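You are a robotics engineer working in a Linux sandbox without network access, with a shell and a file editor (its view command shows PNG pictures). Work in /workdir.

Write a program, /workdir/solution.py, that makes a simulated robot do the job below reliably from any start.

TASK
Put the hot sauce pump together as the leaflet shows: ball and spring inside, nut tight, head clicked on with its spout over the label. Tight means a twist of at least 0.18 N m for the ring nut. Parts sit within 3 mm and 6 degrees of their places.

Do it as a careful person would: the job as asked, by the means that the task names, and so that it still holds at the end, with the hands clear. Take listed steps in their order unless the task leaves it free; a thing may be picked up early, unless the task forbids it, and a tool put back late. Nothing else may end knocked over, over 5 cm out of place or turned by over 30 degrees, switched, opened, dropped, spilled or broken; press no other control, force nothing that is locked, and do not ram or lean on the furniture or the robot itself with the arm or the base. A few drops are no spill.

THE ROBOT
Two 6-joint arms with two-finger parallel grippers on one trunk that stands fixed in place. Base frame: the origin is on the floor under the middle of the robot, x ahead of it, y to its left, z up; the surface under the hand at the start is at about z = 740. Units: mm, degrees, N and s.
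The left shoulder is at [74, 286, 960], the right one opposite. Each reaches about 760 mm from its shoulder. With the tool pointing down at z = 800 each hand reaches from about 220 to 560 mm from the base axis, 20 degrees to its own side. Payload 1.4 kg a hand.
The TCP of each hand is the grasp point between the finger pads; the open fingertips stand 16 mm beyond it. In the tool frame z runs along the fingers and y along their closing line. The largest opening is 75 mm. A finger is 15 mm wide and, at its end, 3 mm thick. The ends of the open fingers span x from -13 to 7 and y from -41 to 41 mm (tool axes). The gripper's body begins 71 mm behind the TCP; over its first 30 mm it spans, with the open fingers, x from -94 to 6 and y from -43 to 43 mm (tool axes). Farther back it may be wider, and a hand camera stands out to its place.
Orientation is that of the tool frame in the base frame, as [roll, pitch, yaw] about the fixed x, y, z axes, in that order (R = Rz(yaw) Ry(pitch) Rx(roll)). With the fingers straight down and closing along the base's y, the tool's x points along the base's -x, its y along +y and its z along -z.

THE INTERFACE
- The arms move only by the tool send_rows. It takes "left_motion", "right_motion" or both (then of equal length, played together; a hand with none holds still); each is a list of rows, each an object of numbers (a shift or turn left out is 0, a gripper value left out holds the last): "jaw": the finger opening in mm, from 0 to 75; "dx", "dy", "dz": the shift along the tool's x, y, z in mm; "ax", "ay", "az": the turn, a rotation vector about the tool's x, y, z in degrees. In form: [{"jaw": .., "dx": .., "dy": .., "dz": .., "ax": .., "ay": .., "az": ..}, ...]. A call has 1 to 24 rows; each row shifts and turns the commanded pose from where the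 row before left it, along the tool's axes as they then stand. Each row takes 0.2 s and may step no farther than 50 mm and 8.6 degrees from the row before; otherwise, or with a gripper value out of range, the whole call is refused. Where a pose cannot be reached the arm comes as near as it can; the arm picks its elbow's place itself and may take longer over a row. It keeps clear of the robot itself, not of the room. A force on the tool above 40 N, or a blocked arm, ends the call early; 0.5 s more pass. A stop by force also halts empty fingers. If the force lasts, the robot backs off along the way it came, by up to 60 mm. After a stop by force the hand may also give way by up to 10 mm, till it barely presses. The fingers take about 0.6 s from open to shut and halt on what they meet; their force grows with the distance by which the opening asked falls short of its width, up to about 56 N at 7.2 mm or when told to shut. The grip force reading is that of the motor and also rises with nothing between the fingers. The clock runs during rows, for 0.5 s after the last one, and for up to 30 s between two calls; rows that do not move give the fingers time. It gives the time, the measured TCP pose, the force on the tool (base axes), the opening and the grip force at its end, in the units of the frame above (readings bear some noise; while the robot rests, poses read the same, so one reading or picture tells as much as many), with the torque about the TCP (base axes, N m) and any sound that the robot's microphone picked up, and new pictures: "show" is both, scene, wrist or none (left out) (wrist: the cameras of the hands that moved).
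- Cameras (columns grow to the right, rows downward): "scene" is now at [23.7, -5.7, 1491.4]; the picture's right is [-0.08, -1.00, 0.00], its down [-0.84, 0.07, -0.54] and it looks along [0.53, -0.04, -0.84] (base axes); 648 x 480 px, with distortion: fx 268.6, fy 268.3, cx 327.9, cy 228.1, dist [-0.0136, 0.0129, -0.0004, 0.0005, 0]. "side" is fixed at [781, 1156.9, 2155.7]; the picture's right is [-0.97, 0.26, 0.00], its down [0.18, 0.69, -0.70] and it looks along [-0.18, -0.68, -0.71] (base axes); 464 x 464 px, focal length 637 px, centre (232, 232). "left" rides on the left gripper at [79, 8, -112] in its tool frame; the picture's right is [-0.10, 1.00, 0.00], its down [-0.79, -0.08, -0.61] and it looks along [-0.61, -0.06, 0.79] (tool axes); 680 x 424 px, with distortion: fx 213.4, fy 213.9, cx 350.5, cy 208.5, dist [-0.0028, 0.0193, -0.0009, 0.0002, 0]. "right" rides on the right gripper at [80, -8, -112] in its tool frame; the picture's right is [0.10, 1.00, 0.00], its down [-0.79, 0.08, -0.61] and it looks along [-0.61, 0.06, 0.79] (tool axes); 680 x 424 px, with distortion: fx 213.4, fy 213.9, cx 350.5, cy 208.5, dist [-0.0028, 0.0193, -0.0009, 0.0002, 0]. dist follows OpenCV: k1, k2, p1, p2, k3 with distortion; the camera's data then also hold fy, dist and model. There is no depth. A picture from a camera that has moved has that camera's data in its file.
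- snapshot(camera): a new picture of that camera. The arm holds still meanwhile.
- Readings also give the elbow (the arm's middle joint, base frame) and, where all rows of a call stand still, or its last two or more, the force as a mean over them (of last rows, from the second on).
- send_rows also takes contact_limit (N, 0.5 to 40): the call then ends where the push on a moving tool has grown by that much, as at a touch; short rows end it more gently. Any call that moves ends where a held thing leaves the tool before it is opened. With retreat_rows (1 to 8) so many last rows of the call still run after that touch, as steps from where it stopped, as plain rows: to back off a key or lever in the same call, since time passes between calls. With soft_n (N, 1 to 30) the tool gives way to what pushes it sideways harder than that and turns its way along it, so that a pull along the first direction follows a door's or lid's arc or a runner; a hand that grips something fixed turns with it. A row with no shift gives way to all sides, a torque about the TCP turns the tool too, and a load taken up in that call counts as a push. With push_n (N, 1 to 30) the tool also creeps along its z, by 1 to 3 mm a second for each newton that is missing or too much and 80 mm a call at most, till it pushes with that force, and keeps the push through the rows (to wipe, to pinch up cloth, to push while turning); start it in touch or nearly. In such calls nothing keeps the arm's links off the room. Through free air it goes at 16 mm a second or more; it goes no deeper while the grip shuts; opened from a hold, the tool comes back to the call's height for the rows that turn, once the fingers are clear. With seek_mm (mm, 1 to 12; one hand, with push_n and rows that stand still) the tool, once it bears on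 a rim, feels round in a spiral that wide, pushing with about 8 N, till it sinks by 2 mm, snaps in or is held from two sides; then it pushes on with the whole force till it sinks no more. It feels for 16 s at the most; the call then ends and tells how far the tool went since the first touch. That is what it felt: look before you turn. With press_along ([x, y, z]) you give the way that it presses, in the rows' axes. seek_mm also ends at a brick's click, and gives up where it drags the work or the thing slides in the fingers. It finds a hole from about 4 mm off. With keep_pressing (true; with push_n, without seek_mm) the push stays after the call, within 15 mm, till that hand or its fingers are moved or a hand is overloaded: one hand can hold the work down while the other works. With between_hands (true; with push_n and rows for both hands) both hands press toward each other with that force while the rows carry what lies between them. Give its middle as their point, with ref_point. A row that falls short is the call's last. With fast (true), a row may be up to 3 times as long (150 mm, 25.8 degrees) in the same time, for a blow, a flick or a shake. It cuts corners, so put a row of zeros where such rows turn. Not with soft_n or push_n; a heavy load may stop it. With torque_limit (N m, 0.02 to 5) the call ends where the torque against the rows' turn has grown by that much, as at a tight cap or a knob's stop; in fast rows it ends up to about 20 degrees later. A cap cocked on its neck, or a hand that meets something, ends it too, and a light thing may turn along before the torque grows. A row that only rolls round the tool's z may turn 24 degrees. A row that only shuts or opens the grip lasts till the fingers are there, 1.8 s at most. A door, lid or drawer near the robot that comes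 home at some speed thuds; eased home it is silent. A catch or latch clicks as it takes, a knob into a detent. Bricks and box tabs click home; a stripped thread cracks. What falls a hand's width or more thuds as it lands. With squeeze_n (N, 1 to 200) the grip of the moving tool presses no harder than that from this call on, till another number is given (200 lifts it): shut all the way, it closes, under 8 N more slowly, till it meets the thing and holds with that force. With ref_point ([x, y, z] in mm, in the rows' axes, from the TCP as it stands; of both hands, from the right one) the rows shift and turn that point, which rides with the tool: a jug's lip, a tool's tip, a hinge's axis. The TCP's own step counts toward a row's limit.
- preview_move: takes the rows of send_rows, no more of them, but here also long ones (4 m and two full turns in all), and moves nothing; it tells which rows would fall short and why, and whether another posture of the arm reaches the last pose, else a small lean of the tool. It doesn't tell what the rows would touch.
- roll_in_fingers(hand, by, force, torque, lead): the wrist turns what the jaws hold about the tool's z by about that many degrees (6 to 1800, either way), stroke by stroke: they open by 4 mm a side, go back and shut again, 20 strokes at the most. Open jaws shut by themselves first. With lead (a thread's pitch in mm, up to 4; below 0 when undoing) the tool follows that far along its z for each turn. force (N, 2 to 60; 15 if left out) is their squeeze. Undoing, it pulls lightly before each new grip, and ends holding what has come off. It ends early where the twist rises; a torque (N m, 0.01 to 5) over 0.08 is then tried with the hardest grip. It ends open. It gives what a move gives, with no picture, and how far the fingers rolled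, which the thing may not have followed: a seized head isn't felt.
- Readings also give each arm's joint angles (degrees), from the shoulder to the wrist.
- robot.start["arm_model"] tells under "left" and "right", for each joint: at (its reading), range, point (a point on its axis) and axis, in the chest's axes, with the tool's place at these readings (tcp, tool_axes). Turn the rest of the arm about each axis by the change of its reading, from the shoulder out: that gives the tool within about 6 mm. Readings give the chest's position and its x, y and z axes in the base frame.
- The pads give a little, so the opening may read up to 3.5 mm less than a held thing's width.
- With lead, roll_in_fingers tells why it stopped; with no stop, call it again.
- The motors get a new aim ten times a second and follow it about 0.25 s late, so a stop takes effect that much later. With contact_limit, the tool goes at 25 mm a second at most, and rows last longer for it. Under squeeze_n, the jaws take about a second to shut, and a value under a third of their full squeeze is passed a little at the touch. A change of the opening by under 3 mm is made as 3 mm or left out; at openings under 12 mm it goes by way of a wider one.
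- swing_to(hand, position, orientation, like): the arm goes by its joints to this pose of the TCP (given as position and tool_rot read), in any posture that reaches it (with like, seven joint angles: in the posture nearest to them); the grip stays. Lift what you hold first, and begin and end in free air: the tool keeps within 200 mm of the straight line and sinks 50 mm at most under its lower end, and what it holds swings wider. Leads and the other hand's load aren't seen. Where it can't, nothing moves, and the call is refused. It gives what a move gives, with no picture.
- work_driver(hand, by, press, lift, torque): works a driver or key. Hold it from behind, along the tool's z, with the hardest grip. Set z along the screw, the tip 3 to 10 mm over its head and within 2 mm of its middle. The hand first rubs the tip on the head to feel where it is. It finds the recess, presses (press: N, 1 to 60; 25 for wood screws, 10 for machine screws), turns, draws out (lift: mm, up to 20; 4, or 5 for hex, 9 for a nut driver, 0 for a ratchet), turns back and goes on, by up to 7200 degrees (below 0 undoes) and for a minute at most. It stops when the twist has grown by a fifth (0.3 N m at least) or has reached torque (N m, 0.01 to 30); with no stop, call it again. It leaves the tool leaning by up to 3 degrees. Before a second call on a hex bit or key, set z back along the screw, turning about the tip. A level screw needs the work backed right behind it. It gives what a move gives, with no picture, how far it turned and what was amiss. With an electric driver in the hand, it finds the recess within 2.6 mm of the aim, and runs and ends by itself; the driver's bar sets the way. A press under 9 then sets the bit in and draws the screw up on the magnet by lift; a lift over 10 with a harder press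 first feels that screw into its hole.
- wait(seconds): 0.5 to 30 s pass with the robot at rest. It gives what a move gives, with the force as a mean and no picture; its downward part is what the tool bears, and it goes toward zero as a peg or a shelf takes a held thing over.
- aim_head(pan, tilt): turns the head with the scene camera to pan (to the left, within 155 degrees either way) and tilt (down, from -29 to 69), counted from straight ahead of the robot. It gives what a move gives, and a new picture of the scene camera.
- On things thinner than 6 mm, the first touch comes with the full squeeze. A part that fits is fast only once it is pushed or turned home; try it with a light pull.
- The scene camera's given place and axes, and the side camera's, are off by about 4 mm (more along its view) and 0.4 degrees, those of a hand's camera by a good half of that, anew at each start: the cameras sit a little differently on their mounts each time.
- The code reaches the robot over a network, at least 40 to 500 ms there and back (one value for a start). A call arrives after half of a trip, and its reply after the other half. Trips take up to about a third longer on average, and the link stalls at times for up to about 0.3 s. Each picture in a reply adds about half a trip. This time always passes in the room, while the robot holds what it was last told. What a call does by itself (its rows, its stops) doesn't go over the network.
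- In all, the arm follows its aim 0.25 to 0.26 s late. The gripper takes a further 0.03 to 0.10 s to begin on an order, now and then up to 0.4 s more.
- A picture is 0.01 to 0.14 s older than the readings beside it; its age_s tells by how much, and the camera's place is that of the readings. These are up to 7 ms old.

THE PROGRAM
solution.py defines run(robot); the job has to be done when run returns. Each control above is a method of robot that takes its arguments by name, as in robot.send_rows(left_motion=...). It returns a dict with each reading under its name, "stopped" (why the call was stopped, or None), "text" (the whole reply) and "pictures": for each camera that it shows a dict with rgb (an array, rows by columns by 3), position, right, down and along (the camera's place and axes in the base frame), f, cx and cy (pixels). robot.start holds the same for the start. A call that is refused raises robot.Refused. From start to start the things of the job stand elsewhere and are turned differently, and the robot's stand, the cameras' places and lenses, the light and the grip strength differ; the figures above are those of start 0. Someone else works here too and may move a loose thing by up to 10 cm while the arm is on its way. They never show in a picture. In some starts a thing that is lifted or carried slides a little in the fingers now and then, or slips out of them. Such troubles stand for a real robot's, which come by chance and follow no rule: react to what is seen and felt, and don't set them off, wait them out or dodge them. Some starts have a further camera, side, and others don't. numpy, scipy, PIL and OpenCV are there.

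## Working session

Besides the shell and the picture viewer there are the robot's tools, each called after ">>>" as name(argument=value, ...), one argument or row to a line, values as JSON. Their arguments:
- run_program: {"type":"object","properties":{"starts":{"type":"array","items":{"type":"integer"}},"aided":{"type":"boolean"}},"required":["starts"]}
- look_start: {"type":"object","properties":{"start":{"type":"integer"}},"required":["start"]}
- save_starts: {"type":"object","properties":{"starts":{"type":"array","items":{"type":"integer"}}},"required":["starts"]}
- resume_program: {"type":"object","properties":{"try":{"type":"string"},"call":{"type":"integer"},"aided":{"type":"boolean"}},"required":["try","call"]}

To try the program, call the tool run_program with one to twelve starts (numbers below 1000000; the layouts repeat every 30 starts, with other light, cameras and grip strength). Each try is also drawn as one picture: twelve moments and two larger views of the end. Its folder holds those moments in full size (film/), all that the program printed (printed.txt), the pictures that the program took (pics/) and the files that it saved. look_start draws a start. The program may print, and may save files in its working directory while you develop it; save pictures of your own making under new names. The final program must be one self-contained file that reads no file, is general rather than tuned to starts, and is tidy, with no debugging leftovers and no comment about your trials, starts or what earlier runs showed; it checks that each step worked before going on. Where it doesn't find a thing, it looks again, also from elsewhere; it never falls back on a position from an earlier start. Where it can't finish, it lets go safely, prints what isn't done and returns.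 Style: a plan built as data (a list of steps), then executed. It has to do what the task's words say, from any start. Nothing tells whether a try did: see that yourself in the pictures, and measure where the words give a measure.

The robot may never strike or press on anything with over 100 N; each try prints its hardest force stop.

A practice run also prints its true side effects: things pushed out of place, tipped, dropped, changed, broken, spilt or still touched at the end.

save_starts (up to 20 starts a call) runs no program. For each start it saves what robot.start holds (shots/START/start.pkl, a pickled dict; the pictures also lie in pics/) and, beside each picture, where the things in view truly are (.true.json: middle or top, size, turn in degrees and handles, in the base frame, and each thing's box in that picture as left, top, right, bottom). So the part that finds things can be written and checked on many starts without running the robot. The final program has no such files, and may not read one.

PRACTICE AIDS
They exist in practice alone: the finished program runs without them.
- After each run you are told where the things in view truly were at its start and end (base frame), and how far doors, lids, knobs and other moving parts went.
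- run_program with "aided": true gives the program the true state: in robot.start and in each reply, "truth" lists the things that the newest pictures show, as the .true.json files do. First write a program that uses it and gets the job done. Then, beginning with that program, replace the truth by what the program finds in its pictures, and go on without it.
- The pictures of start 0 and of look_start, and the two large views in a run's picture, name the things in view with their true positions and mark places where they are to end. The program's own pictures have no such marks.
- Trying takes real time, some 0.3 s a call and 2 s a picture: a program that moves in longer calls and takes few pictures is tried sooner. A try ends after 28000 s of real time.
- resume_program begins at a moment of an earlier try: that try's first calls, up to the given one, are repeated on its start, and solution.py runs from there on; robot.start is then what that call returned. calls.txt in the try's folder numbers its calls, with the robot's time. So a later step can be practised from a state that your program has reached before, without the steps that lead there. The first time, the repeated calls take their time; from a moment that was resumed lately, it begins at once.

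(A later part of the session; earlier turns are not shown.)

```bash
cd /workdir; cat src/m_assembly.py; cat dev/hook.py dev/d1.py dev/ed.py build.sh
```

```text
# --------------------------------------------------------------------------- putting the pump together

BLOCKED = 5.2           # a part that stays this far above its aim rests on something
JUST_RELEASED = (1.5, 1.5, 3.0, 1.5, 1.5, 3.0)
SEATED = (0.6, 0.6, 0.3, 0.2, 0.2, 4.0)
# Parts whose outline is lost in the barrel: the radius and height of a ring in there that each of them lights up,
# and how bright that ring is then at least, against the barrel's wall.
INSIDE = {BALL: (3.0, 18.0, 0.4), SPRING: (11.5, 29.0, 0.54)}
NUT_TORQUE = 0.25
NUT_PITCH = 3.0
NUT_HEAD_START = 25.0           # degrees by which the wrist is turned back before it rolls the nut
NUT_LEVELS = (25.0, 16.0)       # on the thread's start, and home
HEAD_PUSHES = (10, 16, 21, 25, 29, 33, 37, 44, 52, 60)
SPOUT_PLAY = 2.5


@dataclass
class Fitting:
    """How a part goes to its place. Each level is a height of the part's foot in the frame of its base."""
    part: str
    base: str
    mouth: float            # the level at which it is lined up, just short of entering
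    play: float             # how far off the axis it may be there
    way: tuple              # the levels that it has to get down to
    further: tuple          # levels that it is taken to if it goes freely; it drops the rest of the way
    seat: float
    guide: str = None       # the part on whose axis it is lined up, if that is not its base
    steepest: float = 20.0  # the tool's greatest tilt


class Worker(Handler):
    def __init__(self, robot):
        super().__init__(robot)
        self.released = np.zeros(3)     # how far off its seat's axis the latest part was let go
        self.entered = set()            # the parts that were last let go at their places
        self.clicked = False

    def level(self, base, height, spin=0.0, guide=None):
        """The upright pose at a level, in line with the middle of the guide's top, turned from the jar by the spin."""
        world, guide = self.world, guide or base
        place = flat(carry(world.pose(guide), KINDS[guide].height * Z)) + (world.pose(base)[2, 3] + height) * Z
        return frame(place, on_table(world.pose(JAR))[:3, :3] @ turn(spin * Z))

    def fetch(self, fitting):
        """A move that takes a part to its place; where there is none, the part is first stood within easy reach."""
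        name, last = fitting.part, (fitting.mouth, *fitting.way, *fitting.further)[-1]
        goals = [self.level(fitting.base, last, spin) for spin in np.arange(0, 360, KINDS[name].symmetry or 360)]

        def direct(pose):
            return self.planner.best_move(name, pose, goals, fitting.mouth - last + 20, fitting.steepest)

        for _ in range(4):
            self.locate(name)
            move = direct(self.world.pose(name))
            if move.hand:
                return move
            hands = [hand for hand in HANDS if reach_to(hand, goals[0][:3, 3]) < 450]
            self.relay(name, hands or HANDS, onward=lambda pose: direct(pose).cost)
        raise Trouble(f"the {name} cannot be brought to the jar")

    def insert(self, fitting, move):
        """Line the held part up and lower it, trying again where it catches."""
        hand, name, root = move.hand, fitting.part, self.world.root(JAR)
        spin = turn_of(self.level(JAR, 0)[:3, :3].T @ move.goal()[:3, :3])[2]

        def goal(height):
            return self.level(fitting.base, height, spin, fitting.guide)

        def bring(height, **options):
            """Ease the part to a level; gives what it misses that by."""
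            self.rig.ease(hand, self.tool_for(hand, name, goal(height)), show="wrist", **options)
            if height >= fitting.mouth:
                self.rig.learn_sag(hand)
            self.eyes.study(hand, name if name in INSIDE else None)
            self.check_hold(hand, name)
            self.note("brought", height, self.miss(name, goal(height)))
            return self.miss(name, goal(height))

        def sinks(height):
            return bring(height, pace=1.5, shake=0.9, fade=6)[2] < BLOCKED

        def feels_in(height):
            self.rig.feel_down(hand)
            self.eyes.look(hand)
            return sinks(height)

        for attempt in range(5):
            self.inspect(hand, name, self.tool_for(hand, name, goal(fitting.mouth + 20)))
            score = self.eyes.scores.get(root, 0)
            bring(fitting.mouth + 20, pace=10, fade=8)
            if max(score, self.eyes.scores.get(root, 0)) < GOOD_FIT:
                self.lose(root)
                raise Trouble("the jar is not where it was")
            for tries in range(8):
                miss = bring(fitting.mouth)
                if norm(miss[:2]) < fitting.play * (1 + 0.1 * tries) and abs(miss[2]) < 3:
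                    break
            if all(sinks(height) or (attempt and feels_in(height)) for height in fitting.way):
                all(map(sinks, fitting.further))
                return
            bring(fitting.mouth + 20, pace=3)
        raise Trouble(f"the {name} does not go in")

    def press_home(self, hand, fitting):
        """Press the held head down, harder and harder, until it clicks on."""
        rig, name, seat = self.rig, fitting.part, self.level(fitting.base, fitting.seat)
        tool, rig.sounds = self.tool_for(hand, name, seat), ""
        for push in HEAD_PUSHES:
            try:
                rig.ease(hand, tool, shake=0.3, fade=4, force=-push * Z)
            except Trouble:
                rig.anchor(hand)
            self.note("pressed", push, rig.reply[hand + "_wrist_force"], rig.sounds)
            self.check_hold(hand, name)
            if "snap" in rig.sounds or "click" in rig.sounds:
                break
        else:
            self.settle(hand, moved(tool, 9 * Z), pace=2)
            if self.miss(name, self.level(fitting.base, fitting.seat))[2] > BLOCKED:
                raise Trouble(f"the {name} does not click on")
        self.clicked = True
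        self.world.put(name, self.level(fitting.base, fitting.seat), JUST_RELEASED, fitting.base)
        rig.ease(hand, moved(tool, Z), fade=8)

    def install(self, fitting):
        """Take a part to its place and let go of it there."""
        name, world, move = fitting.part, self.world, self.fetch(fitting)
        self.note("fit", name, move.hand, move.cost, angle_between(move.grip[:3, 2], -Z))
        self.entered.discard(name)
        self.pick(name, move)
        try:
            self.insert(fitting, move)
            if name == HEAD:
                self.press_home(move.hand, fitting)
        except Trouble:
            off_axis = flat(self.miss(name, self.level(fitting.base, 0))) if fitting.base in world.known() else 99 * X
            if self.holds(move.hand) or norm(off_axis) > 12:
                raise
            print(f"The {name} slipped out over its place.")
        seat = self.level(fitting.base, fitting.seat)
        self.released = np.clip(flat(self.miss(name, seat)), -0.8, 0.8)
        self.entered.add(name)
        self.eyes.ignored |= {name} & set(INSIDE)
        self.let_go(move.hand, name, moved(seat, self.released), JUST_RELEASED, fitting.base)

    def shows_inside(self, name):
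        """Look straight down the barrel; tells whether a part shows in it."""
        world, top, options = self.world, self.level(BARREL, 104)[:3, 3], []
        for hand in HANDS:
            axes = pointing(HEADINGS[:, None], (-10, -20)).reshape(-1, 3, 3)
            tools = frames(top + 140 * Z - axes @ world.nodes[camera_of(hand)].pose[:3, 3], axes)
            costs = self.planner.costs(hand, tools, 0, OPEN, self.planner.obstacles())
            options.append((costs.min() + 5 * self.is_parked(hand), hand, tools[costs.argmin()]))
        cost, hand, tool = min(options, key=lambda option: option[0])
        if not np.isfinite(cost):
            return False
        self.go_to(hand, tool)
        view, barrel = self.eyes.view, world.seen_from(BARREL, camera_of(hand))[0]
        radius, height, least = INSIDE[name]
        ring, wall = (sampled(view.colour, view.pixels(carry(barrel, r * spokes(24) + z * Z))).mean()
                      for r, z in ((radius, height), (14.2, 70)))
        self.note("inside", name, ring / wall, wall)
        return ring > least * wall

    def shows_outside(self, name):
        """Tell whether the latest picture, or one of a few others, shows a part about where it should be."""
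        top = carry(self.world.pose(name), (KINDS[name].height + 6) * Z)
        if self.eyes.scores.get(name, 0) < GLIMPSE:
            for stop in self.best_outlooks(top[None], 2):
                self.tour([stop])
                if self.eyes.scores.get(name, 0) > GLIMPSE:
                    break
        return self.eyes.scores.get(name, 0) > GLIMPSE

    def confirm(self, fitting):
        """Make sure that a part is seen on its seat."""
        name, world = fitting.part, self.world
        seen = self.shows_inside(name) if name in INSIDE else self.shows_outside(name)
        miss = self.miss(name, self.level(fitting.base, fitting.seat))
        amiss = norm(miss[:3]) > 6 or norm(miss[3:5]) > (2.5 if name == LID else 7)
        self.note("confirm", name, seen, self.eyes.scores.get(name), miss)
        self.eyes.ignored.discard(name)
        if not seen:
            self.lose(name)
            raise Trouble(f"the {name} does not show at its place")
        if (amiss and self.eyes.scores.get(name, 0) > 0.48) or (name == HEAD and not self.clicked):
            world.put(name, world.pose(name), JUST_RELEASED)
            raise Trouble(f"the {name} does not sit right")

    def fit(self, fitting):
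        """Put a part in its place; one that was let go there and is nowhere else is in, even if it does not show.
        Once the lid is on, the jar and the parts are tracked by it."""
        name, world = fitting.part, self.world
        self.locate(world.root(JAR))
        if name not in self.entered or name in (LID, HEAD) or self.search(name):
            if world.nodes[name].parent != fitting.base:
                self.install(fitting)
            if name != HEAD or not self.clicked:
                self.confirm(fitting)
        if name == LID:
            jar = on_table(world.pose(LID))
            world.put(LID, moved(jar, fitting.seat * Z), ON_TABLE)
            world.put(JAR, jar, np.full(6, 0.01), LID)
        else:
            world.put(name, moved(self.level(fitting.base, fitting.seat), self.released), SEATED, fitting.base)
        self.eyes.ignored |= {JAR, name} - {LID, BARREL, HEAD}

    def roll_nut(self, hand, degrees):
        """Turn the nut between the fingers; tells whether its twist has stopped them."""
        rig, world = self.rig, self.world
        reply = rig.take(rig.robot.roll_in_fingers(
            hand=hand, by=degrees, force=25, torque=NUT_TORQUE, lead=math.copysign(NUT_PITCH, degrees)))
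        rig.lose_aim(hand)
        rig.set_jaw(hand, OPEN)
        rig.anchor(hand)
        height = world.nodes[NUT].pose[2, 3] - math.copysign(reply["fingers rolled"], degrees) * NUT_PITCH / 360
        world.nodes[NUT].pose[2, 3] = np.clip(height, NUT_LEVELS[1], NUT_LEVELS[0])
        self.note("rolled", reply["fingers rolled"], height, rig.sounds)
        return "twist" in (reply["stopped"] or "")

    def tighten(self):
        """Screw the nut down until its twist stops the fingers twice running; if it binds early, back it off."""
        rig, world, stops = self.rig, self.world, 0
        self.locate(LID)
        hand = min(HANDS, key=lambda hand: reach_to(hand, world.pose(NUT)[:3, 3]))
        axes = pointing(bearing(world.pose(NUT)[:3, 3] - SHOULDER[hand]) + NUT_HEAD_START, 0)

        def tool(above=0.0):
            return frame(carry(world.pose(NUT), (KINDS[NUT].height + above) * Z), axes)

        def centre():
            for _ in range(3):
                self.settle(hand, tool())
                if norm(gap(world.pose(hand), tool())[:3]) < 2:
                    break

        rig.set_jaw(hand, OPEN)
        self.go_to(hand, tool(HOVER))
        self.expect(hand, LID)
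        for _ in range(15):
            centre()
            stops = stops + 1 if self.roll_nut(hand, 200) else 0
            if self.eyes.look(hand).get(LID, 0) < GOOD_FIT:
                centre()
                self.withdraw(hand)
                self.expect(hand, LID)
            if stops == 2:
                break
        cocked = stops == 2 and world.nodes[NUT].pose[2, 3] > NUT_LEVELS[1] + 3.5
        if cocked:
            centre()
            self.roll_nut(hand, -120 - (NUT_LEVELS[0] - world.nodes[NUT].pose[2, 3]) * 360 / NUT_PITCH)
        self.settle(hand, tool())
        self.withdraw(hand)
        if cocked or stops < 2:
            raise Trouble("the nut binds early" if cocked else "the nut does not tighten")

    def aim_spout(self):
        """Look at the spout from above, and turn the head while it is not over the label."""
        rig, world = self.rig, self.world
        for _ in range(4):
            self.locate(LID)
            move = self.planner.best_move(HEAD, world.pose(HEAD), [self.level(HEAD, 0)], 0, 20)
            if not move.hand:
                raise Trouble("neither hand can reach the head")
            world.loosen(HEAD, JUST_RELEASED)
            self.go_to(move.hand, world.pose(HEAD) @ move.grip @ frame(-HOVER * Z))
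            self.expect(move.hand, HEAD)
            self.note("spout", self.miss(HEAD, self.level(HEAD, 0)), world.nodes[HEAD].pose[:3, 3])
            if abs(self.miss(HEAD, self.level(HEAD, 0))[5]) < SPOUT_PLAY:
                return
            self.close_on(HEAD, move)
            tool = self.level(HEAD, 0) @ inverse(world.pose(HEAD)) @ world.pose(move.hand)
            rig.ease(move.hand, tool)
            self.let_go(move.hand, HEAD, self.level(HEAD, 0), SEATED, LID)
        raise Trouble("the spout does not stay over the label")

    def clear_hands(self):
        for hand in HANDS:
            self.park(hand)

    def give_up(self):
        self.recover()
        self.clear_hands()



# ======================= development hooks
import sys, os, pickle, time, traceback
np.set_printoptions(precision=2, suppress=True, linewidth=170)
NAME={'steel sauce jar':JAR,'pump lid':LID,'pump barrel':BARREL,'valve ball':BALL,'pump spring':SPRING,'pump plunger':PLUNGER,'ring nut':NUT,'portion collar':COLLAR,'spout head':HEAD,'drying board':BOARD,'pump leaflet':LEAFLET}
def tpose(t):
    T=frame([*t['centre'][:2],t['foot_top_z'][0]],turn(Z*t['yaw']))
    if t['name']=='pump leaflet': return T@frame([0,-96.5,0])
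    return T@frame([0,42.5,0]) if t['name']=='spout head' else T
import types
_m=sys.modules['sol']=types.ModuleType('sol')
for _k,_v in list(globals().items()):
    if isinstance(_v,type) and _v.__module__==__name__: _v.__module__='sol'; setattr(_m,_k,_v)
class Dev: studying=False; n=0; calls=0; truth={}; log=[]; fits={}; worker=None; keep=True
class Proxy:
    def __init__(s,r): s._r=r; s.start=r.start; s.Refused=r.Refused; s.upd(r.start)
    def upd(s,x):
        for t in x.get('truth',[]) or []: Dev.truth[NAME.get(t['name'],t['name'])]=t
    def __getattr__(s,k):
        f=getattr(s._r,k)
        def g(**a):
            Dev.calls+=1; x=f(**a); s.upd(x)
            import re
            m=re.findall(r'(?im)^.*(?:sound|heard|click|thud|crack).*$',x.get('text',''))
            if m: print('   SOUND',m)
            if x.get('stopped'): print('   STOPPED',k,x['stopped'])
            return x
        return g
def tt(*names): return ' | '.join('%s %s z%s yaw%s tilt%s'%(n,[int(c) for c in Dev.truth[n]['centre'][:2]],[int(c) for c in Dev.truth[n]['foot_top_z']],Dev.truth[n]['yaw'],Dev.truth[n]['tilt']) for n in names if n in Dev.truth)
Candidate.__repr__=lambda c:'(%d %d %d m%.2f s%.2f%s)'%(*c.pose[:3,3],c.match,c.score,' L'*int(is_lying(c.pose)))
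def _note(self,*a): print('  [%d %.0fs]'%(Dev.calls,self.rig.reply['clock']),*a); sys.stdout.flush()
Scout.note=_note
_fit=World.fit
def _f(self,view,hand,name,shape=None):
    f=_fit(self,view,hand,name,shape)
    if name not in Dev.fits or not Dev.studying: Dev.fits[name]=f
    elif f.score>max(Dev.fits[name].score+.07,.5): print('      shifted',name,'%.2f->%.2f'%(Dev.fits[name].score,f.score),gap(f.pose,Dev.fits[name].pose)); Dev.fits[name]=f
    return f
World.fit=_f
_study=Eyes.study
def _s(self,hand,*a,**k):
    Dev.fits={}; Dev.n+=1
    if Dev.keep: pickle.dump((hand,{k:v for k,v in self.rig.reply.items() if k!='pictures'}|{'pictures':{hand:self.rig.reply['pictures'][hand]}},self.world),open('w%03d.pkl'%Dev.n,'wb'))
    Dev.studying=True; r=_study(self,hand,*a,**k); v=self.view; Dev.studying=False
    im=cv2.resize((255*(v.colour[:,:,::-1]/255.)**.75).astype(np.uint8),None,fx=2,fy=2,interpolation=cv2.INTER_CUBIC)
    for n,f in Dev.fits.items():
        if f.edges is None: continue
        for p in f.edges.pixels*2+.5: cv2.circle(im,tuple((p*8).astype(int)),7,(0,255,0) if f.score>GOOD_FIT else (255,0,255),-1,cv2.LINE_AA,3)
    cv2.imwrite('o%03d.jpg'%Dev.n,im[::-1,::-1],[1,88])
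    print('    pic',Dev.n,hand[0],' '.join('%s %.2f'%x for x in self.scores.items())); return r
Eyes.study=_s
def _bare(v):
    v=copy.copy(v); v.__dict__={k:x for k,x in v.__dict__.items() if k in ('focal','centre','lens','free')}; return v
def ckpt(w,tag):
    r=w.rig.robot; w.rig.robot=None; v=w.eyes.view; w.eyes.view=None; ov=w.eyes.open_view; w.eyes.open_view={h:_bare(x) for h,x in ov.items()}
    pickle.dump(w,open('ck_%s.pkl'%tag,'wb')); w.rig.robot=r; w.eyes.view=v; w.eyes.open_view=ov; print('CKPT',tag,'call',Dev.calls); sys.stdout.flush()
def restore(robot,path):
    w=pickle.load(open(path,'rb')); w.rig.robot=robot; return w
def begin(robot):
    sys.stdout=open('out.txt','w',buffering=1); return Proxy(robot)
def from_truth(w):
    for n,t in Dev.truth.items():
        if n in KINDS and n not in w.world.known(): w.world.put(n,tpose(t),ON_TABLE)
_sag=Rig.learn_sag
def _ls(self,hand):
    0 and print('      sag goal',self.goal[hand].round(0),'short',self.goal[hand]-self.world.joints[hand]-self.world.error[hand][:6],'trim',self.trim[hand]); _sag(self,hand)
Rig.learn_sag=_ls
def refresh(w):
    w.rig.hold('right',show='both')
    for n in w.world.known():
        if w.world.nodes[n].parent is None and n in Dev.truth and norm(tpose(Dev.truth[n])[:2,3]-w.world.pose(n)[:2,3])>25: print('MOVED',n); w.world.put(n,tpose(Dev.truth[n]),ON_TABLE)


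_carry_out=carry_out
def carry_out(worker,step):
    print('=====',step.what); t=time.process_time(); r=_carry_out(worker,step)
    n=step.fitting.part if step.fitting else HEAD if 'spout' in step.what else JAR
    print('  TRUTH',tt(*(KINDS if step in (PLAN[0],PLAN[-1]) else dict.fromkeys([n,JAR,PLUNGER if n in (NUT,COLLAR,HEAD) else n,NUT if 'nut' in step.what else n]))).replace(' | ','\n     | ' if step in (PLAN[0],PLAN[-1]) else ' | '),'cpu %.0f'%(time.process_time()-t))
    if step is PLAN[0]: print('  FOUND',' | '.join('%s %s'%(k,worker.world.pose(k)[:2,3].round()) for k in worker.world.known()))
    if step in PLAN: ckpt(worker,str(PLAN.index(step)))
    return r
for _c,_k,_i in ((Handler,'pick',0),(Handler,'set_down',1),(Handler,'drag_jar',None)):
    def _w(f=getattr(_c,_k),k=_k,i=_i):
        def g(self,*a,**kw):
            try: return f(self,*a,**kw)
            finally: print('   after',k,tt(JAR if i is None else a[i]))
        return g
    setattr(_c,_k,_w())
_ti=Trouble.__init__
def _tinit(s,*a): _ti(s,*a); print('  !! TROUBLE',*a,'@',' < '.join(f.name for f in traceback.extract_stack()[-2:-8:-1] if f.name not in ('g','_s')))
Trouble.__init__=_tinit
_rec=Handler.recover
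def _r2(self):
    e=sys.exc_info(); print('  recover; truth:',tt(*[n for n in KINDS if n not in (LEAFLET,BOARD)])); return _rec(self)
Handler.recover=_r2
_run=run
def run(robot):
    robot=begin(robot)
    try: _run(robot)
    except Exception: traceback.print_exc(file=sys.stdout)
import os; os.chdir('/workdir')
def sub(path,a,b):
    import glob
    path=glob.glob('src/%s*'%path)[0] if len(path)==1 else path
    s=open(path).read(); assert s.count(a)==1,(path,s.count(a),a); open(path,'w').write(s.replace(a,b))
def cut(path,a,b,new):
    import glob
    path=glob.glob('src/%s*'%path)[0] if len(path)==1 else path
    s=open(path).read(); i=s.index(a); j=s.index(b,i) if b else len(s); open(path,'w').write(s[:i]+new+s[j:])
#!/bin/bash
# build.sh [dev files...]
cd /workdir; cat src/*.py "$@" > solution.py; python - <<'P'
s=open('/workdir/solution.py').read().rstrip('\n')+'\n'; open('/workdir/solution.py','w').write(s); compile(s,'solution.py','exec'); print(len(s.splitlines()),'lines')
P
```

```bash
cd /workdir; cat src/e_view.py; sed -n 1,132p src/c_kinematics.py
```

```text
# --------------------------------------------------------------------------- fitting shapes to pictures

EDGE_NOISE = 0.45       # px
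OUTLINE_BIAS = 0.25     # px by which blur may swell or shrink a whole outline
WIRY_BIAS = 2.0         # the same for an outline of texture
FARFETCHED = 6.0        # standard deviations from the expected pose beyond which a fit is not believed


def sampled(image, pixels):
    """The image's values at any array of pixel places."""
    places = np.asarray(pixels, np.float32).reshape(-1, 2)
    rows = np.zeros((len(places) // 512 + 1, 512, 2), np.float32)
    rows.reshape(-1, 2)[:len(places)] = places
    values = cv2.remap(image, rows, None, cv2.INTER_LINEAR).reshape((-1,) + image.shape[2:])
    return values[:len(places)].reshape(np.shape(pixels)[:-1] + image.shape[2:])


def step_up(value, threshold, softness):
    return np.clip(0.5 + (value - threshold) / (2 * softness), 0, 1)


class View:
    """One picture of a hand's camera. Points are given in the camera's frame."""

    def __init__(self, picture):
        self.focal = np.array([picture["f"], picture.get("fy", picture["f"])], float)
        self.centre = np.array([picture["cx"], picture["cy"]], float)
        self.lens = np.array(picture.get("dist", np.zeros(5)), float)
        self.colour = cv2.GaussianBlur(picture["rgb"].astype(np.float32), (0, 0), 0.7)
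        self.slope = np.dstack([cv2.Sobel(self.colour, -1, *order, ksize=1) / 2 for order in ((1, 0), (0, 1))])
        self.busy = np.sqrt(2 * (self.slope ** 2).mean(2))
        self.knee = max(2.2, 2.5 * float(np.median(self.busy)))
        self.free = np.ones(self.busy.shape, np.uint8)

    @cached_property
    def texture(self):
        """Near 1 in and between edges that lie close together, near 0 on smooth or wholly blue surfaces."""
        not_blue = cv2.dilate(step_up(self.colour[..., 0] / (self.colour[..., 2] + 1), 0.78, 0.08), np.ones((3, 3)))
        edgy = not_blue * self.busy ** 2 / (self.busy ** 2 + (1.2 * self.knee) ** 2)
        closed = cv2.morphologyEx(edgy, cv2.MORPH_CLOSE, cv2.getStructuringElement(cv2.MORPH_ELLIPSE, (7, 7)))
        return cv2.GaussianBlur(closed, (0, 0), 0.8)

    def pixels(self, points):
        p = points[..., :2] / np.maximum(points[..., 2:], 1.0)
        x, y = p[..., :1], p[..., 1:]
        k1, k2, p1, p2, k3 = self.lens
        r = np.minimum(x * x + y * y, 5.0)
        skew = np.concatenate([2 * p1 * x * y + p2 * (r + 2 * x * x), p1 * (r + 2 * y * y) + 2 * p2 * x * y], -1)
        return (p * (1 + r * (k1 + r * (k2 + r * k3))) + skew) * self.focal + self.centre

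    def cover(self, hulls):
        """Leave out the parts of the picture that show these convex pieces."""
        for hull in hulls:
            cv2.fillConvexPoly(self.free, cv2.convexHull(np.round(self.pixels(hull)).astype(np.int32)), 0)
        self.free = cv2.erode(self.free, np.ones((5, 5), np.uint8))

    def shows(self, points):
        pixels = np.round(self.pixels(points)).astype(int)
        inside = (points[..., 2] > 20) & (pixels >= 4).all(-1) & (pixels < np.array(self.free.shape[::-1]) - 4).all(-1)
        inside &= np.linalg.norm(points[..., :2], axis=-1) < 2 * points[..., 2]
        pixels[~inside] = 0
        return inside & (self.free[pixels[..., 1], pixels[..., 0]] > 0)

    def strength(self, pixels, normals, outline, tint):
        """How much of an edge lies across each normal, at each of the places given for it (edge, place, 2)."""
        if tint is WIRY:
            inner, outer = (sampled(self.texture, pixels + beyond * normals) for beyond in (0.3, 2.3))
            return 8 * self.knee * np.maximum(inner - outer, 0)
        dx, dy = sampled(self.slope[..., :3], pixels), sampled(self.slope[..., 3:], pixels)
        nx, ny = normals[..., :1], normals[..., 1:]
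        across, along = dx * nx + dy * ny, dy * nx - dx * ny
        value = np.sqrt((across ** 2).mean(-1)) - 0.7 * np.sqrt((along ** 2).mean(-1))
        return np.where(outline & (across @ np.array(tint, np.float32) > 0), 0, np.maximum(value, 0))


@dataclass
class Edges:
    """A shape's edge points that a view should show."""
    points: np.ndarray
    pixels: np.ndarray
    normals: np.ndarray
    outline: np.ndarray
    share: float


def edges_in(view, shape, pose, blockers=(), spacing=2.5):
    eye = inverse(pose)[:3, 3]
    points, tangents, outward, outline = shape.edges(eye, max(1.0, spacing * norm(eye) / view.focal[0]))
    facing = shape.depth(eye, points + 0.15 * outward + 0.3 * unit(eye - points)) < 0.05
    points, tangents, outward, outline = points[facing], tangents[facing], outward[facing], outline[facing]
    outline = outline > (shape.depth(eye, eye + 3 * (points + 0.7 * outward - eye)) > 0.05)
    if shape.tint is WIRY:
        points, tangents, outward, outline = points[outline], tangents[outline], outward[outline], outline[outline]
    ahead = carry(pose, points)
    seen = view.shows(ahead)
    for other, back in blockers:
        if seen.any():
            seen[seen] = other.depth(back[:3, 3], carry(back, ahead[seen])) < 0.8
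    pixels = view.pixels(ahead[seen])
    normals = unit(view.pixels(carry(pose, points[seen] + 0.1 * tangents[seen])) - pixels)[:, ::-1] * (-1, 1)
    side = ((view.pixels(carry(pose, points[seen] + 0.1 * outward[seen])) - pixels) * normals).sum(1)
    return Edges(points[seen], pixels, normals * np.sign(side)[:, None], outline[seen], seen.sum() / max(len(seen), 1))


def nearest_edges(view, edges, tint, reach):
    """For each edge point the offset along its normal to the likeliest edge in the picture, and its weight."""
    offsets = np.arange(-math.ceil(2.5 * reach) - 1, math.ceil(2.5 * reach) + 2.0)
    places = edges.pixels[:, None] + offsets[:, None] * edges.normals[:, None]
    value = view.strength(places, edges.normals[:, None], edges.outline[:, None], tint)
    inner = value[:, 1:-1]
    weight = ((inner >= value[:, :-2]) & (inner > value[:, 2:])) * inner ** 2 / (inner ** 2 + view.knee ** 2)
    i, j = np.arange(len(value)), (weight * np.exp(-0.5 * (offsets[1:-1] / reach) ** 2)).argmax(1)
    a, b, c = value[i, j], value[i, j + 1], value[i, j + 2]
    return offsets[j + 1] + np.clip(0.5 * (a - c) / np.minimum(a - 2 * b + c, -1e-6), -0.5, 0.5), weight[i, j]


def pixel_rates(view, edges, pose):
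    """How far each edge point moves along its normal as the pose is nudged."""
    ahead = carry(pose, edges.points)
    lateral = edges.normals * view.focal / ahead[:, 2:]
    rates = np.c_[lateral, -(lateral * ahead[:, :2]).sum(1) / ahead[:, 2]]
    return np.c_[rates, np.radians(np.cross(ahead - pose[:3, 3], rates))]


@dataclass
class Fit:
    """A shape fitted to a view. For a step s from the expected pose, its misfit is s.weight.s - 2 pull.s."""
    pose: np.ndarray
    score: float = 0.0
    weight: np.ndarray = None
    pull: np.ndarray = None
    edges: Edges = None
    surprise: float = 0.0       # standard deviations from the expected pose


def fit_from(view, shape, pose, expected, spread, blockers, reaches):
    prior = np.zeros((7, 7))
    prior[:6, :6], prior[6, 6] = np.linalg.inv(spread), (WIRY_BIAS if shape.tint is WIRY else OUTLINE_BIAS) ** -2
    bias = 0.0
    for reach in reaches:
        edges = edges_in(view, shape, pose, blockers)
        if len(edges.points) < 6:
            return Fit(pose)
        offsets, strength = nearest_edges(view, edges, shape.tint, reach)
        rates, step = np.c_[pixel_rates(view, edges, pose), edges.outline], np.r_[np.zeros(6), bias]
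        so_far = np.r_[gap(pose, expected), 0.0]
        for _ in range(3):
            weights = strength / (1 + ((rates @ step - offsets) / (0.6 * reach)) ** 2) / EDGE_NOISE ** 2
            weight, pull = rates.T @ (rates * weights[:, None]), rates.T @ (weights * offsets)
            step = np.linalg.solve(weight + prior, pull - prior @ so_far)
        pose, bias = nudged(pose, step[:6]), step[6]
    surprise = math.sqrt(gap(pose, expected) @ prior[:6, :6] @ gap(pose, expected))
    if surprise > FARFETCHED:
        return Fit(expected, edges=edges)
    score = float(np.mean(strength * np.exp(-0.5 * ((rates @ step - offsets) / 0.6) ** 2)))
    pull = pull + weight @ so_far
    through_bias = weight[:6, 6] / (weight[6, 6] + prior[6, 6])
    weight, pull = weight[:6, :6] - np.outer(through_bias, weight[6, :6]), pull[:6] - through_bias * pull[6]
    return Fit(pose, score, weight, pull, edges, surprise)


def likely_shifts(view, shape, pose, spread, blockers):
    """The likeliest nudges of the pose, within its spread, that slide the shape's image onto edges."""
    edges = edges_in(view, shape, pose, blockers, 4.0)
    if len(edges.points) < 5:
        return []
    middle = carry(pose, edges.points).mean(0)
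    rates = pixel_rates(view, Edges(np.tile(edges.points.mean(0), (2, 1)), None, np.eye(2), None, 1), pose)
    scatter = rates @ spread @ rates.T + 0.3 * np.eye(2)
    reach = np.minimum(3.2 * np.sqrt(np.diag(scatter)), 45.0)
    if reach.max() < 3.5:
        return [np.zeros(6)]
    stride = 1.0 if reach.max() < 15 or middle[2] > 12 * np.ptp(edges.points, axis=0).max() else 1.5
    grid = np.stack(np.meshgrid(*[stride * np.arange(-int(r / stride), int(r / stride) + 1) for r in reach]), -1)
    pick = slice(None, None, len(edges.points) // 90 + 1)
    value = view.strength(edges.pixels[pick, None, None] + grid, edges.normals[pick, None, None],
                          edges.outline[pick, None, None], shape.tint)
    value = cv2.GaussianBlur((value / (value + 1.5 * view.knee)).mean(0), (0, 0), 0.9)
    value *= np.exp(-0.02 * np.einsum("...i,ij,...j", grid, np.linalg.inv(scatter), grid))
    peaks = np.argwhere(value == ndimage.maximum_filter(value, 5))
    peaks = sorted(map(tuple, peaks), key=lambda p: -value[p])[:3]
    return [spread @ rates.T @ np.linalg.solve(scatter, grid[p]) for p in peaks if value[p] >= 0.6 * value[peaks[0]]]


def fit_shape(view, shape, expected, spread, blockers=()):
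    """The best fit of a shape whose pose is expected with this covariance."""
    edges = edges_in(view, shape, expected, blockers, 6.0)
    if len(edges.points) < 4:
        return Fit(expected)
    rates = pixel_rates(view, edges, expected)
    doubt = math.sqrt(np.einsum("ij,jk,ik->i", rates, spread, rates).max())
    widest = min(doubt, 0.08 * np.ptp(edges.pixels, axis=0).max())
    reaches = [r for r in (6, 4, 3, 2) if r < 1.5 * widest] + [1.4, 1, 1]
    fits = [fit_from(view, shape, nudged(expected, step), expected, spread, blockers, reaches)
            for step in likely_shifts(view, shape, expected, spread, blockers)]
    return max(fits + [Fit(expected, edges=edges)], key=lambda fit: fit.score)


# --------------------------------------------------------------------------- the arms' build

HANDS = ("left", "right")
MIRROR = {"left": -1, "right": 1}
SHOULDER = {"left": np.array([60.0, 300.0, 959.6]), "right": np.array([60.0, -300.0, 959.6])}
JOINT_LOW = np.array([-148.0, -88.0, 2.0, -88.0, 2.0, -118.0])
JOINT_HIGH = np.array([173.0, 118.0, 175.0, 88.0, 178.0, 118.0])
JOINT_ZERO = np.array([0.0, 0.0, 0.0, 0.0, 90.0, 0.0])
JOINT_AXIS = (2, 1, 1, 1, 0, 2)
LINK = np.array([(0, 0, 0), (20.5, 0, 0), (0, 0, 264), (-60, 0, 244.9), (0, 0, 74), (0, 0, 166)], float)
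TCP_OFFSET = np.array([44.0, 0.0, 0.0])
FINGER_TIP = 16.0
FINGER_BACK = 6.0
# A finger's sections in the tool frame: z, its thickness, and x of its slanted edge.
FINGER = np.array([(16, 3.0, -2.0), (13, 3.6, -5.2), (6, 4.9, -11.9), (-4, 6.5, -19.6), (-15, 9.2, -26.4),
                   (-30, 15.8, -36.4), (-45, 22.0, -47.5), (-71, 32.0, -94.0)])
FINGER_CORNERS = np.array([(FINGER_BACK, 0, FINGER_TIP), (FINGER[0, 2], 0, FINGER_TIP)])


def about(axis, degrees):
    """Rotation matrices about x, y or z (0, 1, 2), for any array of angles."""
    a = np.radians(degrees)
    i, j = (axis + 1) % 3, (axis + 2) % 3
    m = np.zeros(np.shape(a) + (3, 3))
    m[..., axis, axis] = 1
    m[..., i, i] = m[..., j, j] = np.cos(a)
    m[..., j, i], m[..., i, j] = np.sin(a), -np.sin(a)
    return m


def frames(positions, axes):
    poses = np.zeros(np.broadcast_shapes(np.shape(positions)[:-1], np.shape(axes)[:-2]) + (4, 4))
    poses[..., :3, :3], poses[..., :3, 3], poses[..., 3, 3] = axes, positions, 1
    return poses


def joint_sign(hand, index):
    return 1 if JOINT_AXIS[index] == 1 else MIRROR[hand]


def joint_frames(hand, joints):
    """Place and axes of each joint, for any array of postures."""
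    joints = np.asarray(joints, float)
    place, axes, found = SHOULDER[hand], np.eye(3), []
    for i, axis in enumerate(JOINT_AXIS):
        place = place + axes @ LINK[i]
        axes = axes @ about(axis, joint_sign(hand, i) * (joints[..., i] - JOINT_ZERO[i]))
        found.append((place, axes))
    return found


def tool_pose(hand, joints):
    place, axes = joint_frames(hand, joints)[-1]
    return frames(place + axes @ TCP_OFFSET, axes)


def posture_for(hand, poses):
    """Joint angles for any array of tool poses; not-a-number where a pose is out of reach."""
    axes = poses[..., :3, :3]
    wrist = poses[..., :3, 3] - axes @ (TCP_OFFSET + LINK[5]) - SHOULDER[hand]
    heading = np.degrees(np.arctan2(wrist[..., 1], wrist[..., 0]))
    axes = about(2, -heading) @ axes
    side = -np.degrees(np.arcsin(np.clip(axes[..., 1, 2], -1, 1)))
    pitch = np.arctan2(axes[..., 0, 2], axes[..., 2, 2]) % (2 * math.pi)
    rest = about(0, -side) @ about(1, -np.degrees(pitch)) @ axes
    roll = np.degrees(np.arctan2(rest[..., 1, 0], rest[..., 0, 0]))
    out = np.hypot(wrist[..., 0], wrist[..., 1]) - LINK[1, 0] - LINK[4, 2] * np.sin(pitch)
    up = wrist[..., 2] - LINK[4, 2] * np.cos(pitch)
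    upper, fore = norm(LINK[2]), norm(LINK[3])
    cosine = (out ** 2 + up ** 2 - upper ** 2 - fore ** 2) / (2 * upper * fore)
    bend = np.arccos(np.where(np.abs(cosine) <= 1, cosine, np.nan))
    shoulder = np.degrees(np.arctan2(out, up) - np.arctan2(fore * np.sin(bend), upper + fore * np.cos(bend)))
    elbow = np.degrees(bend + math.atan2(-LINK[3, 0], LINK[3, 2]))
    m = MIRROR[hand]
    return np.stack([m * heading, shoulder, elbow, np.degrees(pitch) - shoulder - elbow, 90 + m * side, m * roll], -1)


def room_in_joints(joints):
    """Degrees to the nearest joint stop or to a straight elbow; far below zero when out of reach."""
    room = np.minimum(joints - JOINT_LOW, JOINT_HIGH - joints).min(-1)
    return np.nan_to_num(np.minimum(room, (joints[..., 2] - 22.0) / 2), nan=-90.0)


def pointing(heading, tilt):
    """Tool axes with the fingers down, leaning by tilt toward the heading, and the camera behind them."""
    return about(2, heading) @ about(1, -np.asarray(tilt, float)) @ np.diag([-1.0, 1.0, -1.0])


def finger_outline(opening):
    """The fingers' edges as the hand's own camera sees them."""
    lines = []
    for side in (-1, 1):
        back = [np.array([FINGER_BACK, side * (opening / 2 + thick), z]) for z, thick, _ in FINGER[1:-1]]
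        slant = [np.array([x, side * opening / 2, z]) for z, _, x in FINGER[1:-1]]
        lines += [(a, b, side * Y) for a, b in zip(back, back[1:])]
        lines += [(a, b, -side * Y) for a, b in zip(slant, slant[1:])]
    return Shape([Wires(lines)], DARK)


def gripper_hulls(opening):
    """Corner points of convex pieces that cover the gripper, in the tool frame."""
    hulls = [np.array([(x, y, z) for x in (-94, 8) for y in (-50, 50) for z in (-68, -100)], float)]
    for side in (-1, 1):
        rings = [[(FINGER_BACK, side * opening / 2, z), (FINGER_BACK, side * (opening / 2 + thick), z),
                  (x, side * opening / 2, z)] for z, thick, x in FINGER]
        hulls += [np.array(a + b) for a, b in zip(rings, rings[1:])]
    return hulls


def hand_spheres(opening):
    """Centres and radii of spheres that cover the fingers, the gripper's body and the camera, in the tool frame."""
    spheres = []
    for z in (14, 9, 3, -4, -12, -21, -31, -43, -57):
        thick, slant = (np.interp(-z, -FINGER[:, 0], FINGER[:, i]) for i in (1, 2))
        r = thick / 2
        for x in np.linspace(FINGER_BACK - r, slant + r, 2 if z > 0 else 3):
            spheres += [(x, side * (opening / 2 + r), z, r - min(z, 0) / 15) for side in (-1, 1)]
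    spheres += [(x, y, -86, 22) for x in (-78, -44, -10) for y in (-40, 0, 40)]
    spheres += [(-44, 0, -120, 45), (-44, 0, -166, 48), (20, 0, -128, 22), (52, 0, -128, 20)]
    spheres += [(87, y, -118, 20) for y in (-14, 14)]
    return np.array(spheres, float)


def arm_spheres(hand, joints, spheres):
    """Centres, for any array of postures, and radii of the given tool-frame spheres and of those along the arm."""
    chain = joint_frames(hand, joints)
    place, axes = chain[-1]
    on_tool = place[..., None, :] + (spheres[:, :3] + TCP_OFFSET) @ np.swapaxes(axes, -1, -2)
    on_links = [chain[3][0] + share * (chain[2][0] - chain[3][0]) for share in (0, 0.25, 0.5, 0.75, 1)]
    return np.concatenate([on_tool, np.stack(on_links, -2)], -2), np.r_[spheres[:, 3], np.full(len(on_links), 55.0)]
```

```bash
cd /workdir; cat src/j_find.py; cat dev/hd.py dev/sm.sh dev/lg.sh; df -h /workdir | tail -1; du -sh runs; free -m
```

```text
# --------------------------------------------------------------------------- finding things
# Each picture's cue is laid over level slices above the table and averaged with the other pictures'.
# Where a slice shows the thing's cross-section, its edges are fitted to tell whether it is really there.

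CELL = 3.0
WORK_AREA = np.array([(190.0, -660.0), (860.0, 560.0)])
GROUND = np.stack(np.meshgrid(*[np.arange(low, high, CELL) for low, high in WORK_AREA.T], [TABLE], indexing="ij"), -1)[:, :, 0]
SEARCH_RANGE = 680.0
LEAFLET_FROM = 560.0


def cue_image(view, cue, table_colour):
    red, green, blue = np.moveaxis(view.colour / table_colour + 0.05, -1, 0)
    if cue == "dark":
        return step_up(-np.maximum.reduce([red, green, blue]), -0.72, 0.1)
    if cue == "white":
        return step_up(np.minimum.reduce([red, green, blue]), 1.22, 0.1)
    if cue == "red":
        return step_up(1 - green / red, 0.3, 0.1) * step_up(blue / green, 0.8, 0.1)
    if cue == "blue":
        return step_up(1 - red / blue, 0.25, 0.1)
    if cue == "bench":
        return np.maximum(step_up(1 - blue / red, 0.2, 0.08), step_up(1 - np.maximum(red, blue) / green, 0.1, 0.05))
    return step_up(view.texture, 0.55, 0.3)


def stances(name):
    """Poses in which a thing may rest over the origin, each with the heights at which to look for it."""
    kind = KINDS[name]
    yaws = np.arange(-125, -55, 2.5) if name == LEAFLET else np.arange(0, kind.symmetry or 1, 7.5)
    found = [(frame(axes=turn(yaw * Z)), kind.levels) for yaw in yaws]
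    if kind.lying:
        found += [(frame(axes=turn(yaw * Z)) @ on_side(name), (round(kind.lying[0] - 2),)) for yaw in range(0, 360, 15)]
    return found


def cross_section(name, stance, level):
    """Weights that compare a slice's cells within the thing with those around it."""
    kind = KINDS[name]
    reach = int((max(kind.radius, kind.height / 2 * is_lying(stance)) + 24) / CELL)
    cells = CELL * np.stack(np.mgrid[-reach:reach + 1, -reach:reach + 1], -1)
    shape = Shape(kind.shape.solids[:1]) if name in BULKY else kind.shape
    outside = shape.distance(carry(inverse(stance), np.dstack([cells, np.full(cells.shape[:2], level)])))
    within, around = outside < 1, (outside > 7) & (outside < 17)
    return (within / within.sum()).astype(np.float32), (around / around.sum()).astype(np.float32)


def slice_at(cells, evidence):
    """The share of the pictures that show the cue, and that show a bench, at each cell."""
    sums = np.tile((0.02, 0.0, 0.1), cells.shape[:2] + (1,))
    for view, back, images in evidence:
        ahead = carry(back, cells)
        distance = np.linalg.norm(ahead, axis=-1)
        seen = (distance < SEARCH_RANGE) & (ahead[..., 2] > 0.42 * distance)
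        values = sampled(images, view.pixels(ahead[seen]))
        values[:, :2] *= values[:, 2:]
        sums[seen] += values * nearness(distance[seen])[:, None]
    return (sums[..., :2] / sums[..., 2:]).astype(np.float32)


def nearness(distance):
    return (400 / np.maximum(distance, 240)) ** 2


@dataclass
class Shot:
    hand: str
    joints: np.ndarray
    view: View


@dataclass
class Candidate:
    pose: np.ndarray
    match: float        # how well the slices show it
    score: float = 0.0  # how well its edges fit

    def rating(self):
        return self.score + 0.25 * self.match


def distinct(name, a, b):
    """Whether two poses of a thing differ by more than a fit would make up."""
    kind = KINDS[name]
    step = gap(a @ frame(kind.height / 2 * Z), b @ frame(kind.height / 2 * Z))
    turned = abs(wrap(step[5], kind.symmetry)) if kind.symmetry else angle_between(a[:3, 2], b[:3, 2])
    return norm(np.r_[step[:3] / 22, turned / 45]) > 1


class Finder:
    def __init__(self, world):
        self.world = world

    def floors(self, name):
        """The cells of each level surface on which a thing may stand, and which of them are free."""
        world = self.world
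        others = world.standing()
        raised = -world.nodes[JAR].pose[2, 3] if world.nodes[JAR].parent == name else 0.0
        floors = [(GROUND + raised * Z, GROUND[..., 0] > (LEAFLET_FROM if name == LEAFLET else 0))]
        for other in others:
            if KINDS[other].plate and name not in BULKY:
                pose = world.pose(other)
                i, j = np.maximum((pose[:2, 3] - 130 - WORK_AREA[0]) // CELL, 0).astype(int)
                cells = GROUND[i:i + 87, j:j + 87] + (pose[2, 3] + KINDS[other].plate - TABLE) * Z
                floors.append((cells, KINDS[other].shape.solids[0].across(carry(inverse(pose), cells)) < 4))
        for cells, free in floors:
            for other in others:
                free &= KINDS[other].shape.distance(carry(inverse(world.pose(other)), cells + 7 * Z)) > 3.5
        return floors

    def unexplained(self, shot, cue):
        """The part of a picture that shows neither the gripper nor anything known, flat tops apart."""
        world, free = self.world, shot.view.free.copy()
        for name in world.known():
            pose, kind = inverse(world.camera_at(shot)) @ world.pose(name), KINDS[name]
            for solid in kind.shape.solids[:1 if name == BOARD else None]:
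                ahead = carry(pose, Shape([solid]).edges(inverse(pose)[:3, 3], 6.0)[0])
                ahead = ahead[(ahead[:, 2] > 20) & (np.linalg.norm(ahead[:, :2], axis=1) < 6 * ahead[:, 2])]
                if len(ahead) > 2:
                    hull = cv2.convexHull(np.round(shot.view.pixels(ahead)).astype(np.int32))
                    cv2.polylines(free, [hull], True, 0, 9)
                    if not (kind.plate and solid is kind.shape.solids[0] and cue != kind.cue):
                        cv2.fillConvexPoly(free, hull, 0)
        return free

    def evidence(self, shots, cue):
        """For each picture: its view, the base frame in its camera's, and the images of the cue, of the benches
        beside the table and of what is unexplained."""
        found = []
        for shot in shots:
            table_colour = self.table_colour(shot)
            images = [cue_image(shot.view, key, table_colour) for key in (cue, "bench")] + [self.unexplained(shot, cue)]
            found.append((shot.view, inverse(self.world.camera_at(shot)), np.dstack(images).astype(np.float32)))
        return found

    def table_colour(self, shot):
        ahead = carry(inverse(self.world.camera_at(shot)), GROUND[20:160:6, 30:-30:6])
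        pixels = shot.view.pixels(ahead[shot.view.shows(ahead)])
        return np.median(sampled(shot.view.colour, pixels) if len(pixels) > 20 else shot.view.colour[:200].reshape(-1, 3), 0)

    def guesses(self, name, shots, middle, radius):
        """The likeliest poses of a thing within the radius of a place: standing, lying, or showing only its foot."""
        evidence, options = self.evidence(shots, KINDS[name].cue), stances(name)
        peaks = {"standing": [], "foot": [], "lying": []}
        for cells, free in self.floors(name):
            free &= np.linalg.norm((cells - middle)[..., :2], axis=-1) < radius
            slices = {z: slice_at(cells + z * Z, evidence) for z in {z for _, levels in options for z in levels}}
            for stance, levels in options:
                sections = [cross_section(name, stance, level) for level in levels]
                matches = [cv2.filter2D(slices[z][..., 0], -1, a - b) for z, (a, b) in zip(levels, sections)]
                on_bench = cv2.filter2D(slices[levels[0]][..., 1], -1, sections[0][1])
                sorts = {"lying" if is_lying(stance) else "standing": np.mean(matches, 0)}
                sorts.update({"foot": matches[0]} if len(levels) > 1 else {})
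                for sort, match in sorts.items():
                    match = free * (match - on_bench)
                    tops = (match == ndimage.maximum_filter(match, 9)) & (match > max(0.6 * match.max(), 0.12))
                    peaks[sort] += [Candidate(frame(cells[i, j]) @ stance, match[i, j])
                                    for i, j in np.argwhere(tops[4:-4, 4:-4]) + 4]
        found = []
        for most, group in zip((4, 3, 3), peaks.values()):
            group.sort(key=lambda peak: -peak.match)
            room = len(found) + most
            for peak in group:
                if len(found) < room and peak.match > 0.65 * group[0].match:
                    if all(distinct(name, peak.pose, other.pose) for other in found):
                        found.append(peak)
        return found

    def trial(self, name, pose, shots, most):
        """A copy of the world with the thing fitted to the pictures that show it best, and their mean score."""
        world = copy.deepcopy(self.world)
        world.put(name, pose, ON_TABLE)
        kind, ranked, total, weights = KINDS[name], [], 0.0, 0.05
        for shot in shots:
            ahead = inverse(world.camera_at(shot)) @ pose
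            if norm(ahead[:3, 3]) < SEARCH_RANGE:
                world.revisit(shot)
                share = edges_in(shot.view, kind.shape, ahead, world.blockers(camera_of(shot.hand), name), 6.0).share
                ranked.append((share ** 2 * nearness(norm(ahead[:3, 3])), shot))
        for weight, shot in sorted(ranked, key=lambda entry: -entry[0])[:most]:
            if weight > 0.08:
                world.revisit(shot)
                fit = world.fit(shot.view, shot.hand, name)
                if fit.score > GOOD_FIT:
                    world.absorb(shot.hand, name, fit)
                total, weights = total + weight * fit.score, weights + weight
        for hand in HANDS:
            world.revisit(Shot(hand, self.world.joints[hand], None))
        return total / weights, world

    def candidates(self, name, shots, middle, radius):
        """The poses at which the pictures may show a thing that is not known, the best first."""
        found = self.guesses(name, shots, middle, radius)
        for candidate in found:
            candidate.score, world = self.trial(name, candidate.pose, shots, 4)
            candidate.pose = world.pose(name)
        return sorted(found, key=lambda candidate: -candidate.rating())

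    def accept(self, name, pose, shots):
        self.world.adopt(self.trial(name, pose, shots, 12)[1])

    def label_vote(self, shots):
        """Above zero if the pictures show the label on the side of the jar where it is expected, or none opposite."""
        vote = 0.0
        for side in (1, -1):
            red, weight = 0.0, 0.0
            for shot in shots:
                pose = inverse(self.world.camera_at(shot)) @ self.world.pose(JAR)
                ahead = carry(pose, LABEL * (side, side, 1))
                facing = side * pose[:3, 1] @ unit(ahead.mean(0))
                seen = shot.view.shows(ahead)
                if facing > 0.1 and seen.sum() > 6:
                    image = cue_image(shot.view, "red", self.table_colour(shot))
                    red += facing * sampled(image, shot.view.pixels(ahead[seen])).sum() / len(seen)
                    weight += facing * seen.mean()
            vote += side * (red - 0.2 * weight) / max(weight, 1.0)
        return vote


# hd.py part run:start... : depth along the ray of the held part: filter, free fit, both against the truth (via the lid)
exec(open('/workdir/dev/base.py').read())
part=sys.argv[1]
for run in sys.argv[2:]:
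    N=len(glob.glob(rundir(run)+'/w*.pkl')); rows=[]; first=None
    for n in range(60,N):
        h,rep,w=pickle.load(open('%s/w%03d.pkl'%(rundir(run),n),'rb'))
        if w.held_by(h)!=part or w.nodes[JAR].parent!=LID: continue
        tr={NAME.get(t['name']):t for t in rep.get('truth',[])}
        if part not in tr or LID not in tr or norm(flat(w.pose(part)[:3,3]-w.pose(LID)[:3,3]))>20: continue
        if first is None: first=n
        if n>first+5: break
        h,rep,w,v=shot(run,n); f=_fit(w,v,h,LID)
        if f.score<.6: continue
        w.absorb(h,LID,f); cam=w.pose(camera_of(h)); k=KINDS[part]; loc=k.height/2*Z+(-42.5*Y if part==HEAD else 0)
        t=w.pose(LID)[:3,3]+np.r_[np.array(tr[part]['centre'][:2])-tr[LID]['centre'][:2],np.mean(tr[part]['foot_top_z'])-845]
        e=inverse(cam)@w.pose(part); ray=unit(cam[:3,:3]@carry(e,k.height/2*Z))
        g=fit_shape(v,k.shape,e,np.diag([4,4,4,2,2,2.])**2)
        g=fit_shape(v,k.shape,g.pose,np.diag([6,6,6,3,3,3.])**2)
        rows.append([ray@(carry(w.pose(part),loc)-t),ray@(carry(cam@g.pose,loc)-t),g.score,angle_between((cam@g.pose)[:3,2],Z),tr[part]['tilt'],-np.degrees(np.arcsin(ray[2])),wrap(bearing(-w.pose(part)[:3,1])-bearing(ray)),rep[h+'_width'],np.sqrt(np.diag(w.cov)[w.nodes[part].slot][:3].sum())])
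    if rows: print(run,h[0],len(rows),'filter %.1f free %.1f score %.2f tilt %.1f true %.1f elev %.0f spout %.0f width %.1f sd %.1f'%tuple(np.mean(rows,0)),'f',v.focal,'knee %.1f'%v.knee)
# sm.sh run [starts] : one-screen summary
for d in /workdir/runs/$1_start${2:-*}; do echo "### $d"; grep -E 'TROUBLE|Traceback|Error|Not done|together|slipped|SOUND|inside|confirm|spout \[|STOPPED send' $d/out.txt | sed -E 's/  +/ /g; s/\[ /[/g; s/([0-9]\.[0-9][0-9])[0-9]+/\1/g' | cut -c1-${W:-170}; done
# lg.sh run start [from-regex] [to-regex]
f=$(ls -d /workdir/runs/$1_start$2)/out.txt
sed -n "/${3:-.}/,/${4:-ZZZZ}/p" $f | sed -E 's/  +/ /g; s/\[ /[/g' | grep -v '^CKPT' | cut -c1-${W:-200}
/dev/vda        252G  9.5G   72G  12% /
7.0G	runs
               total        used        free      shared  buff/cache   available
Mem:            3984         352        2973          13         897        3632
Swap:              0           0           0
```

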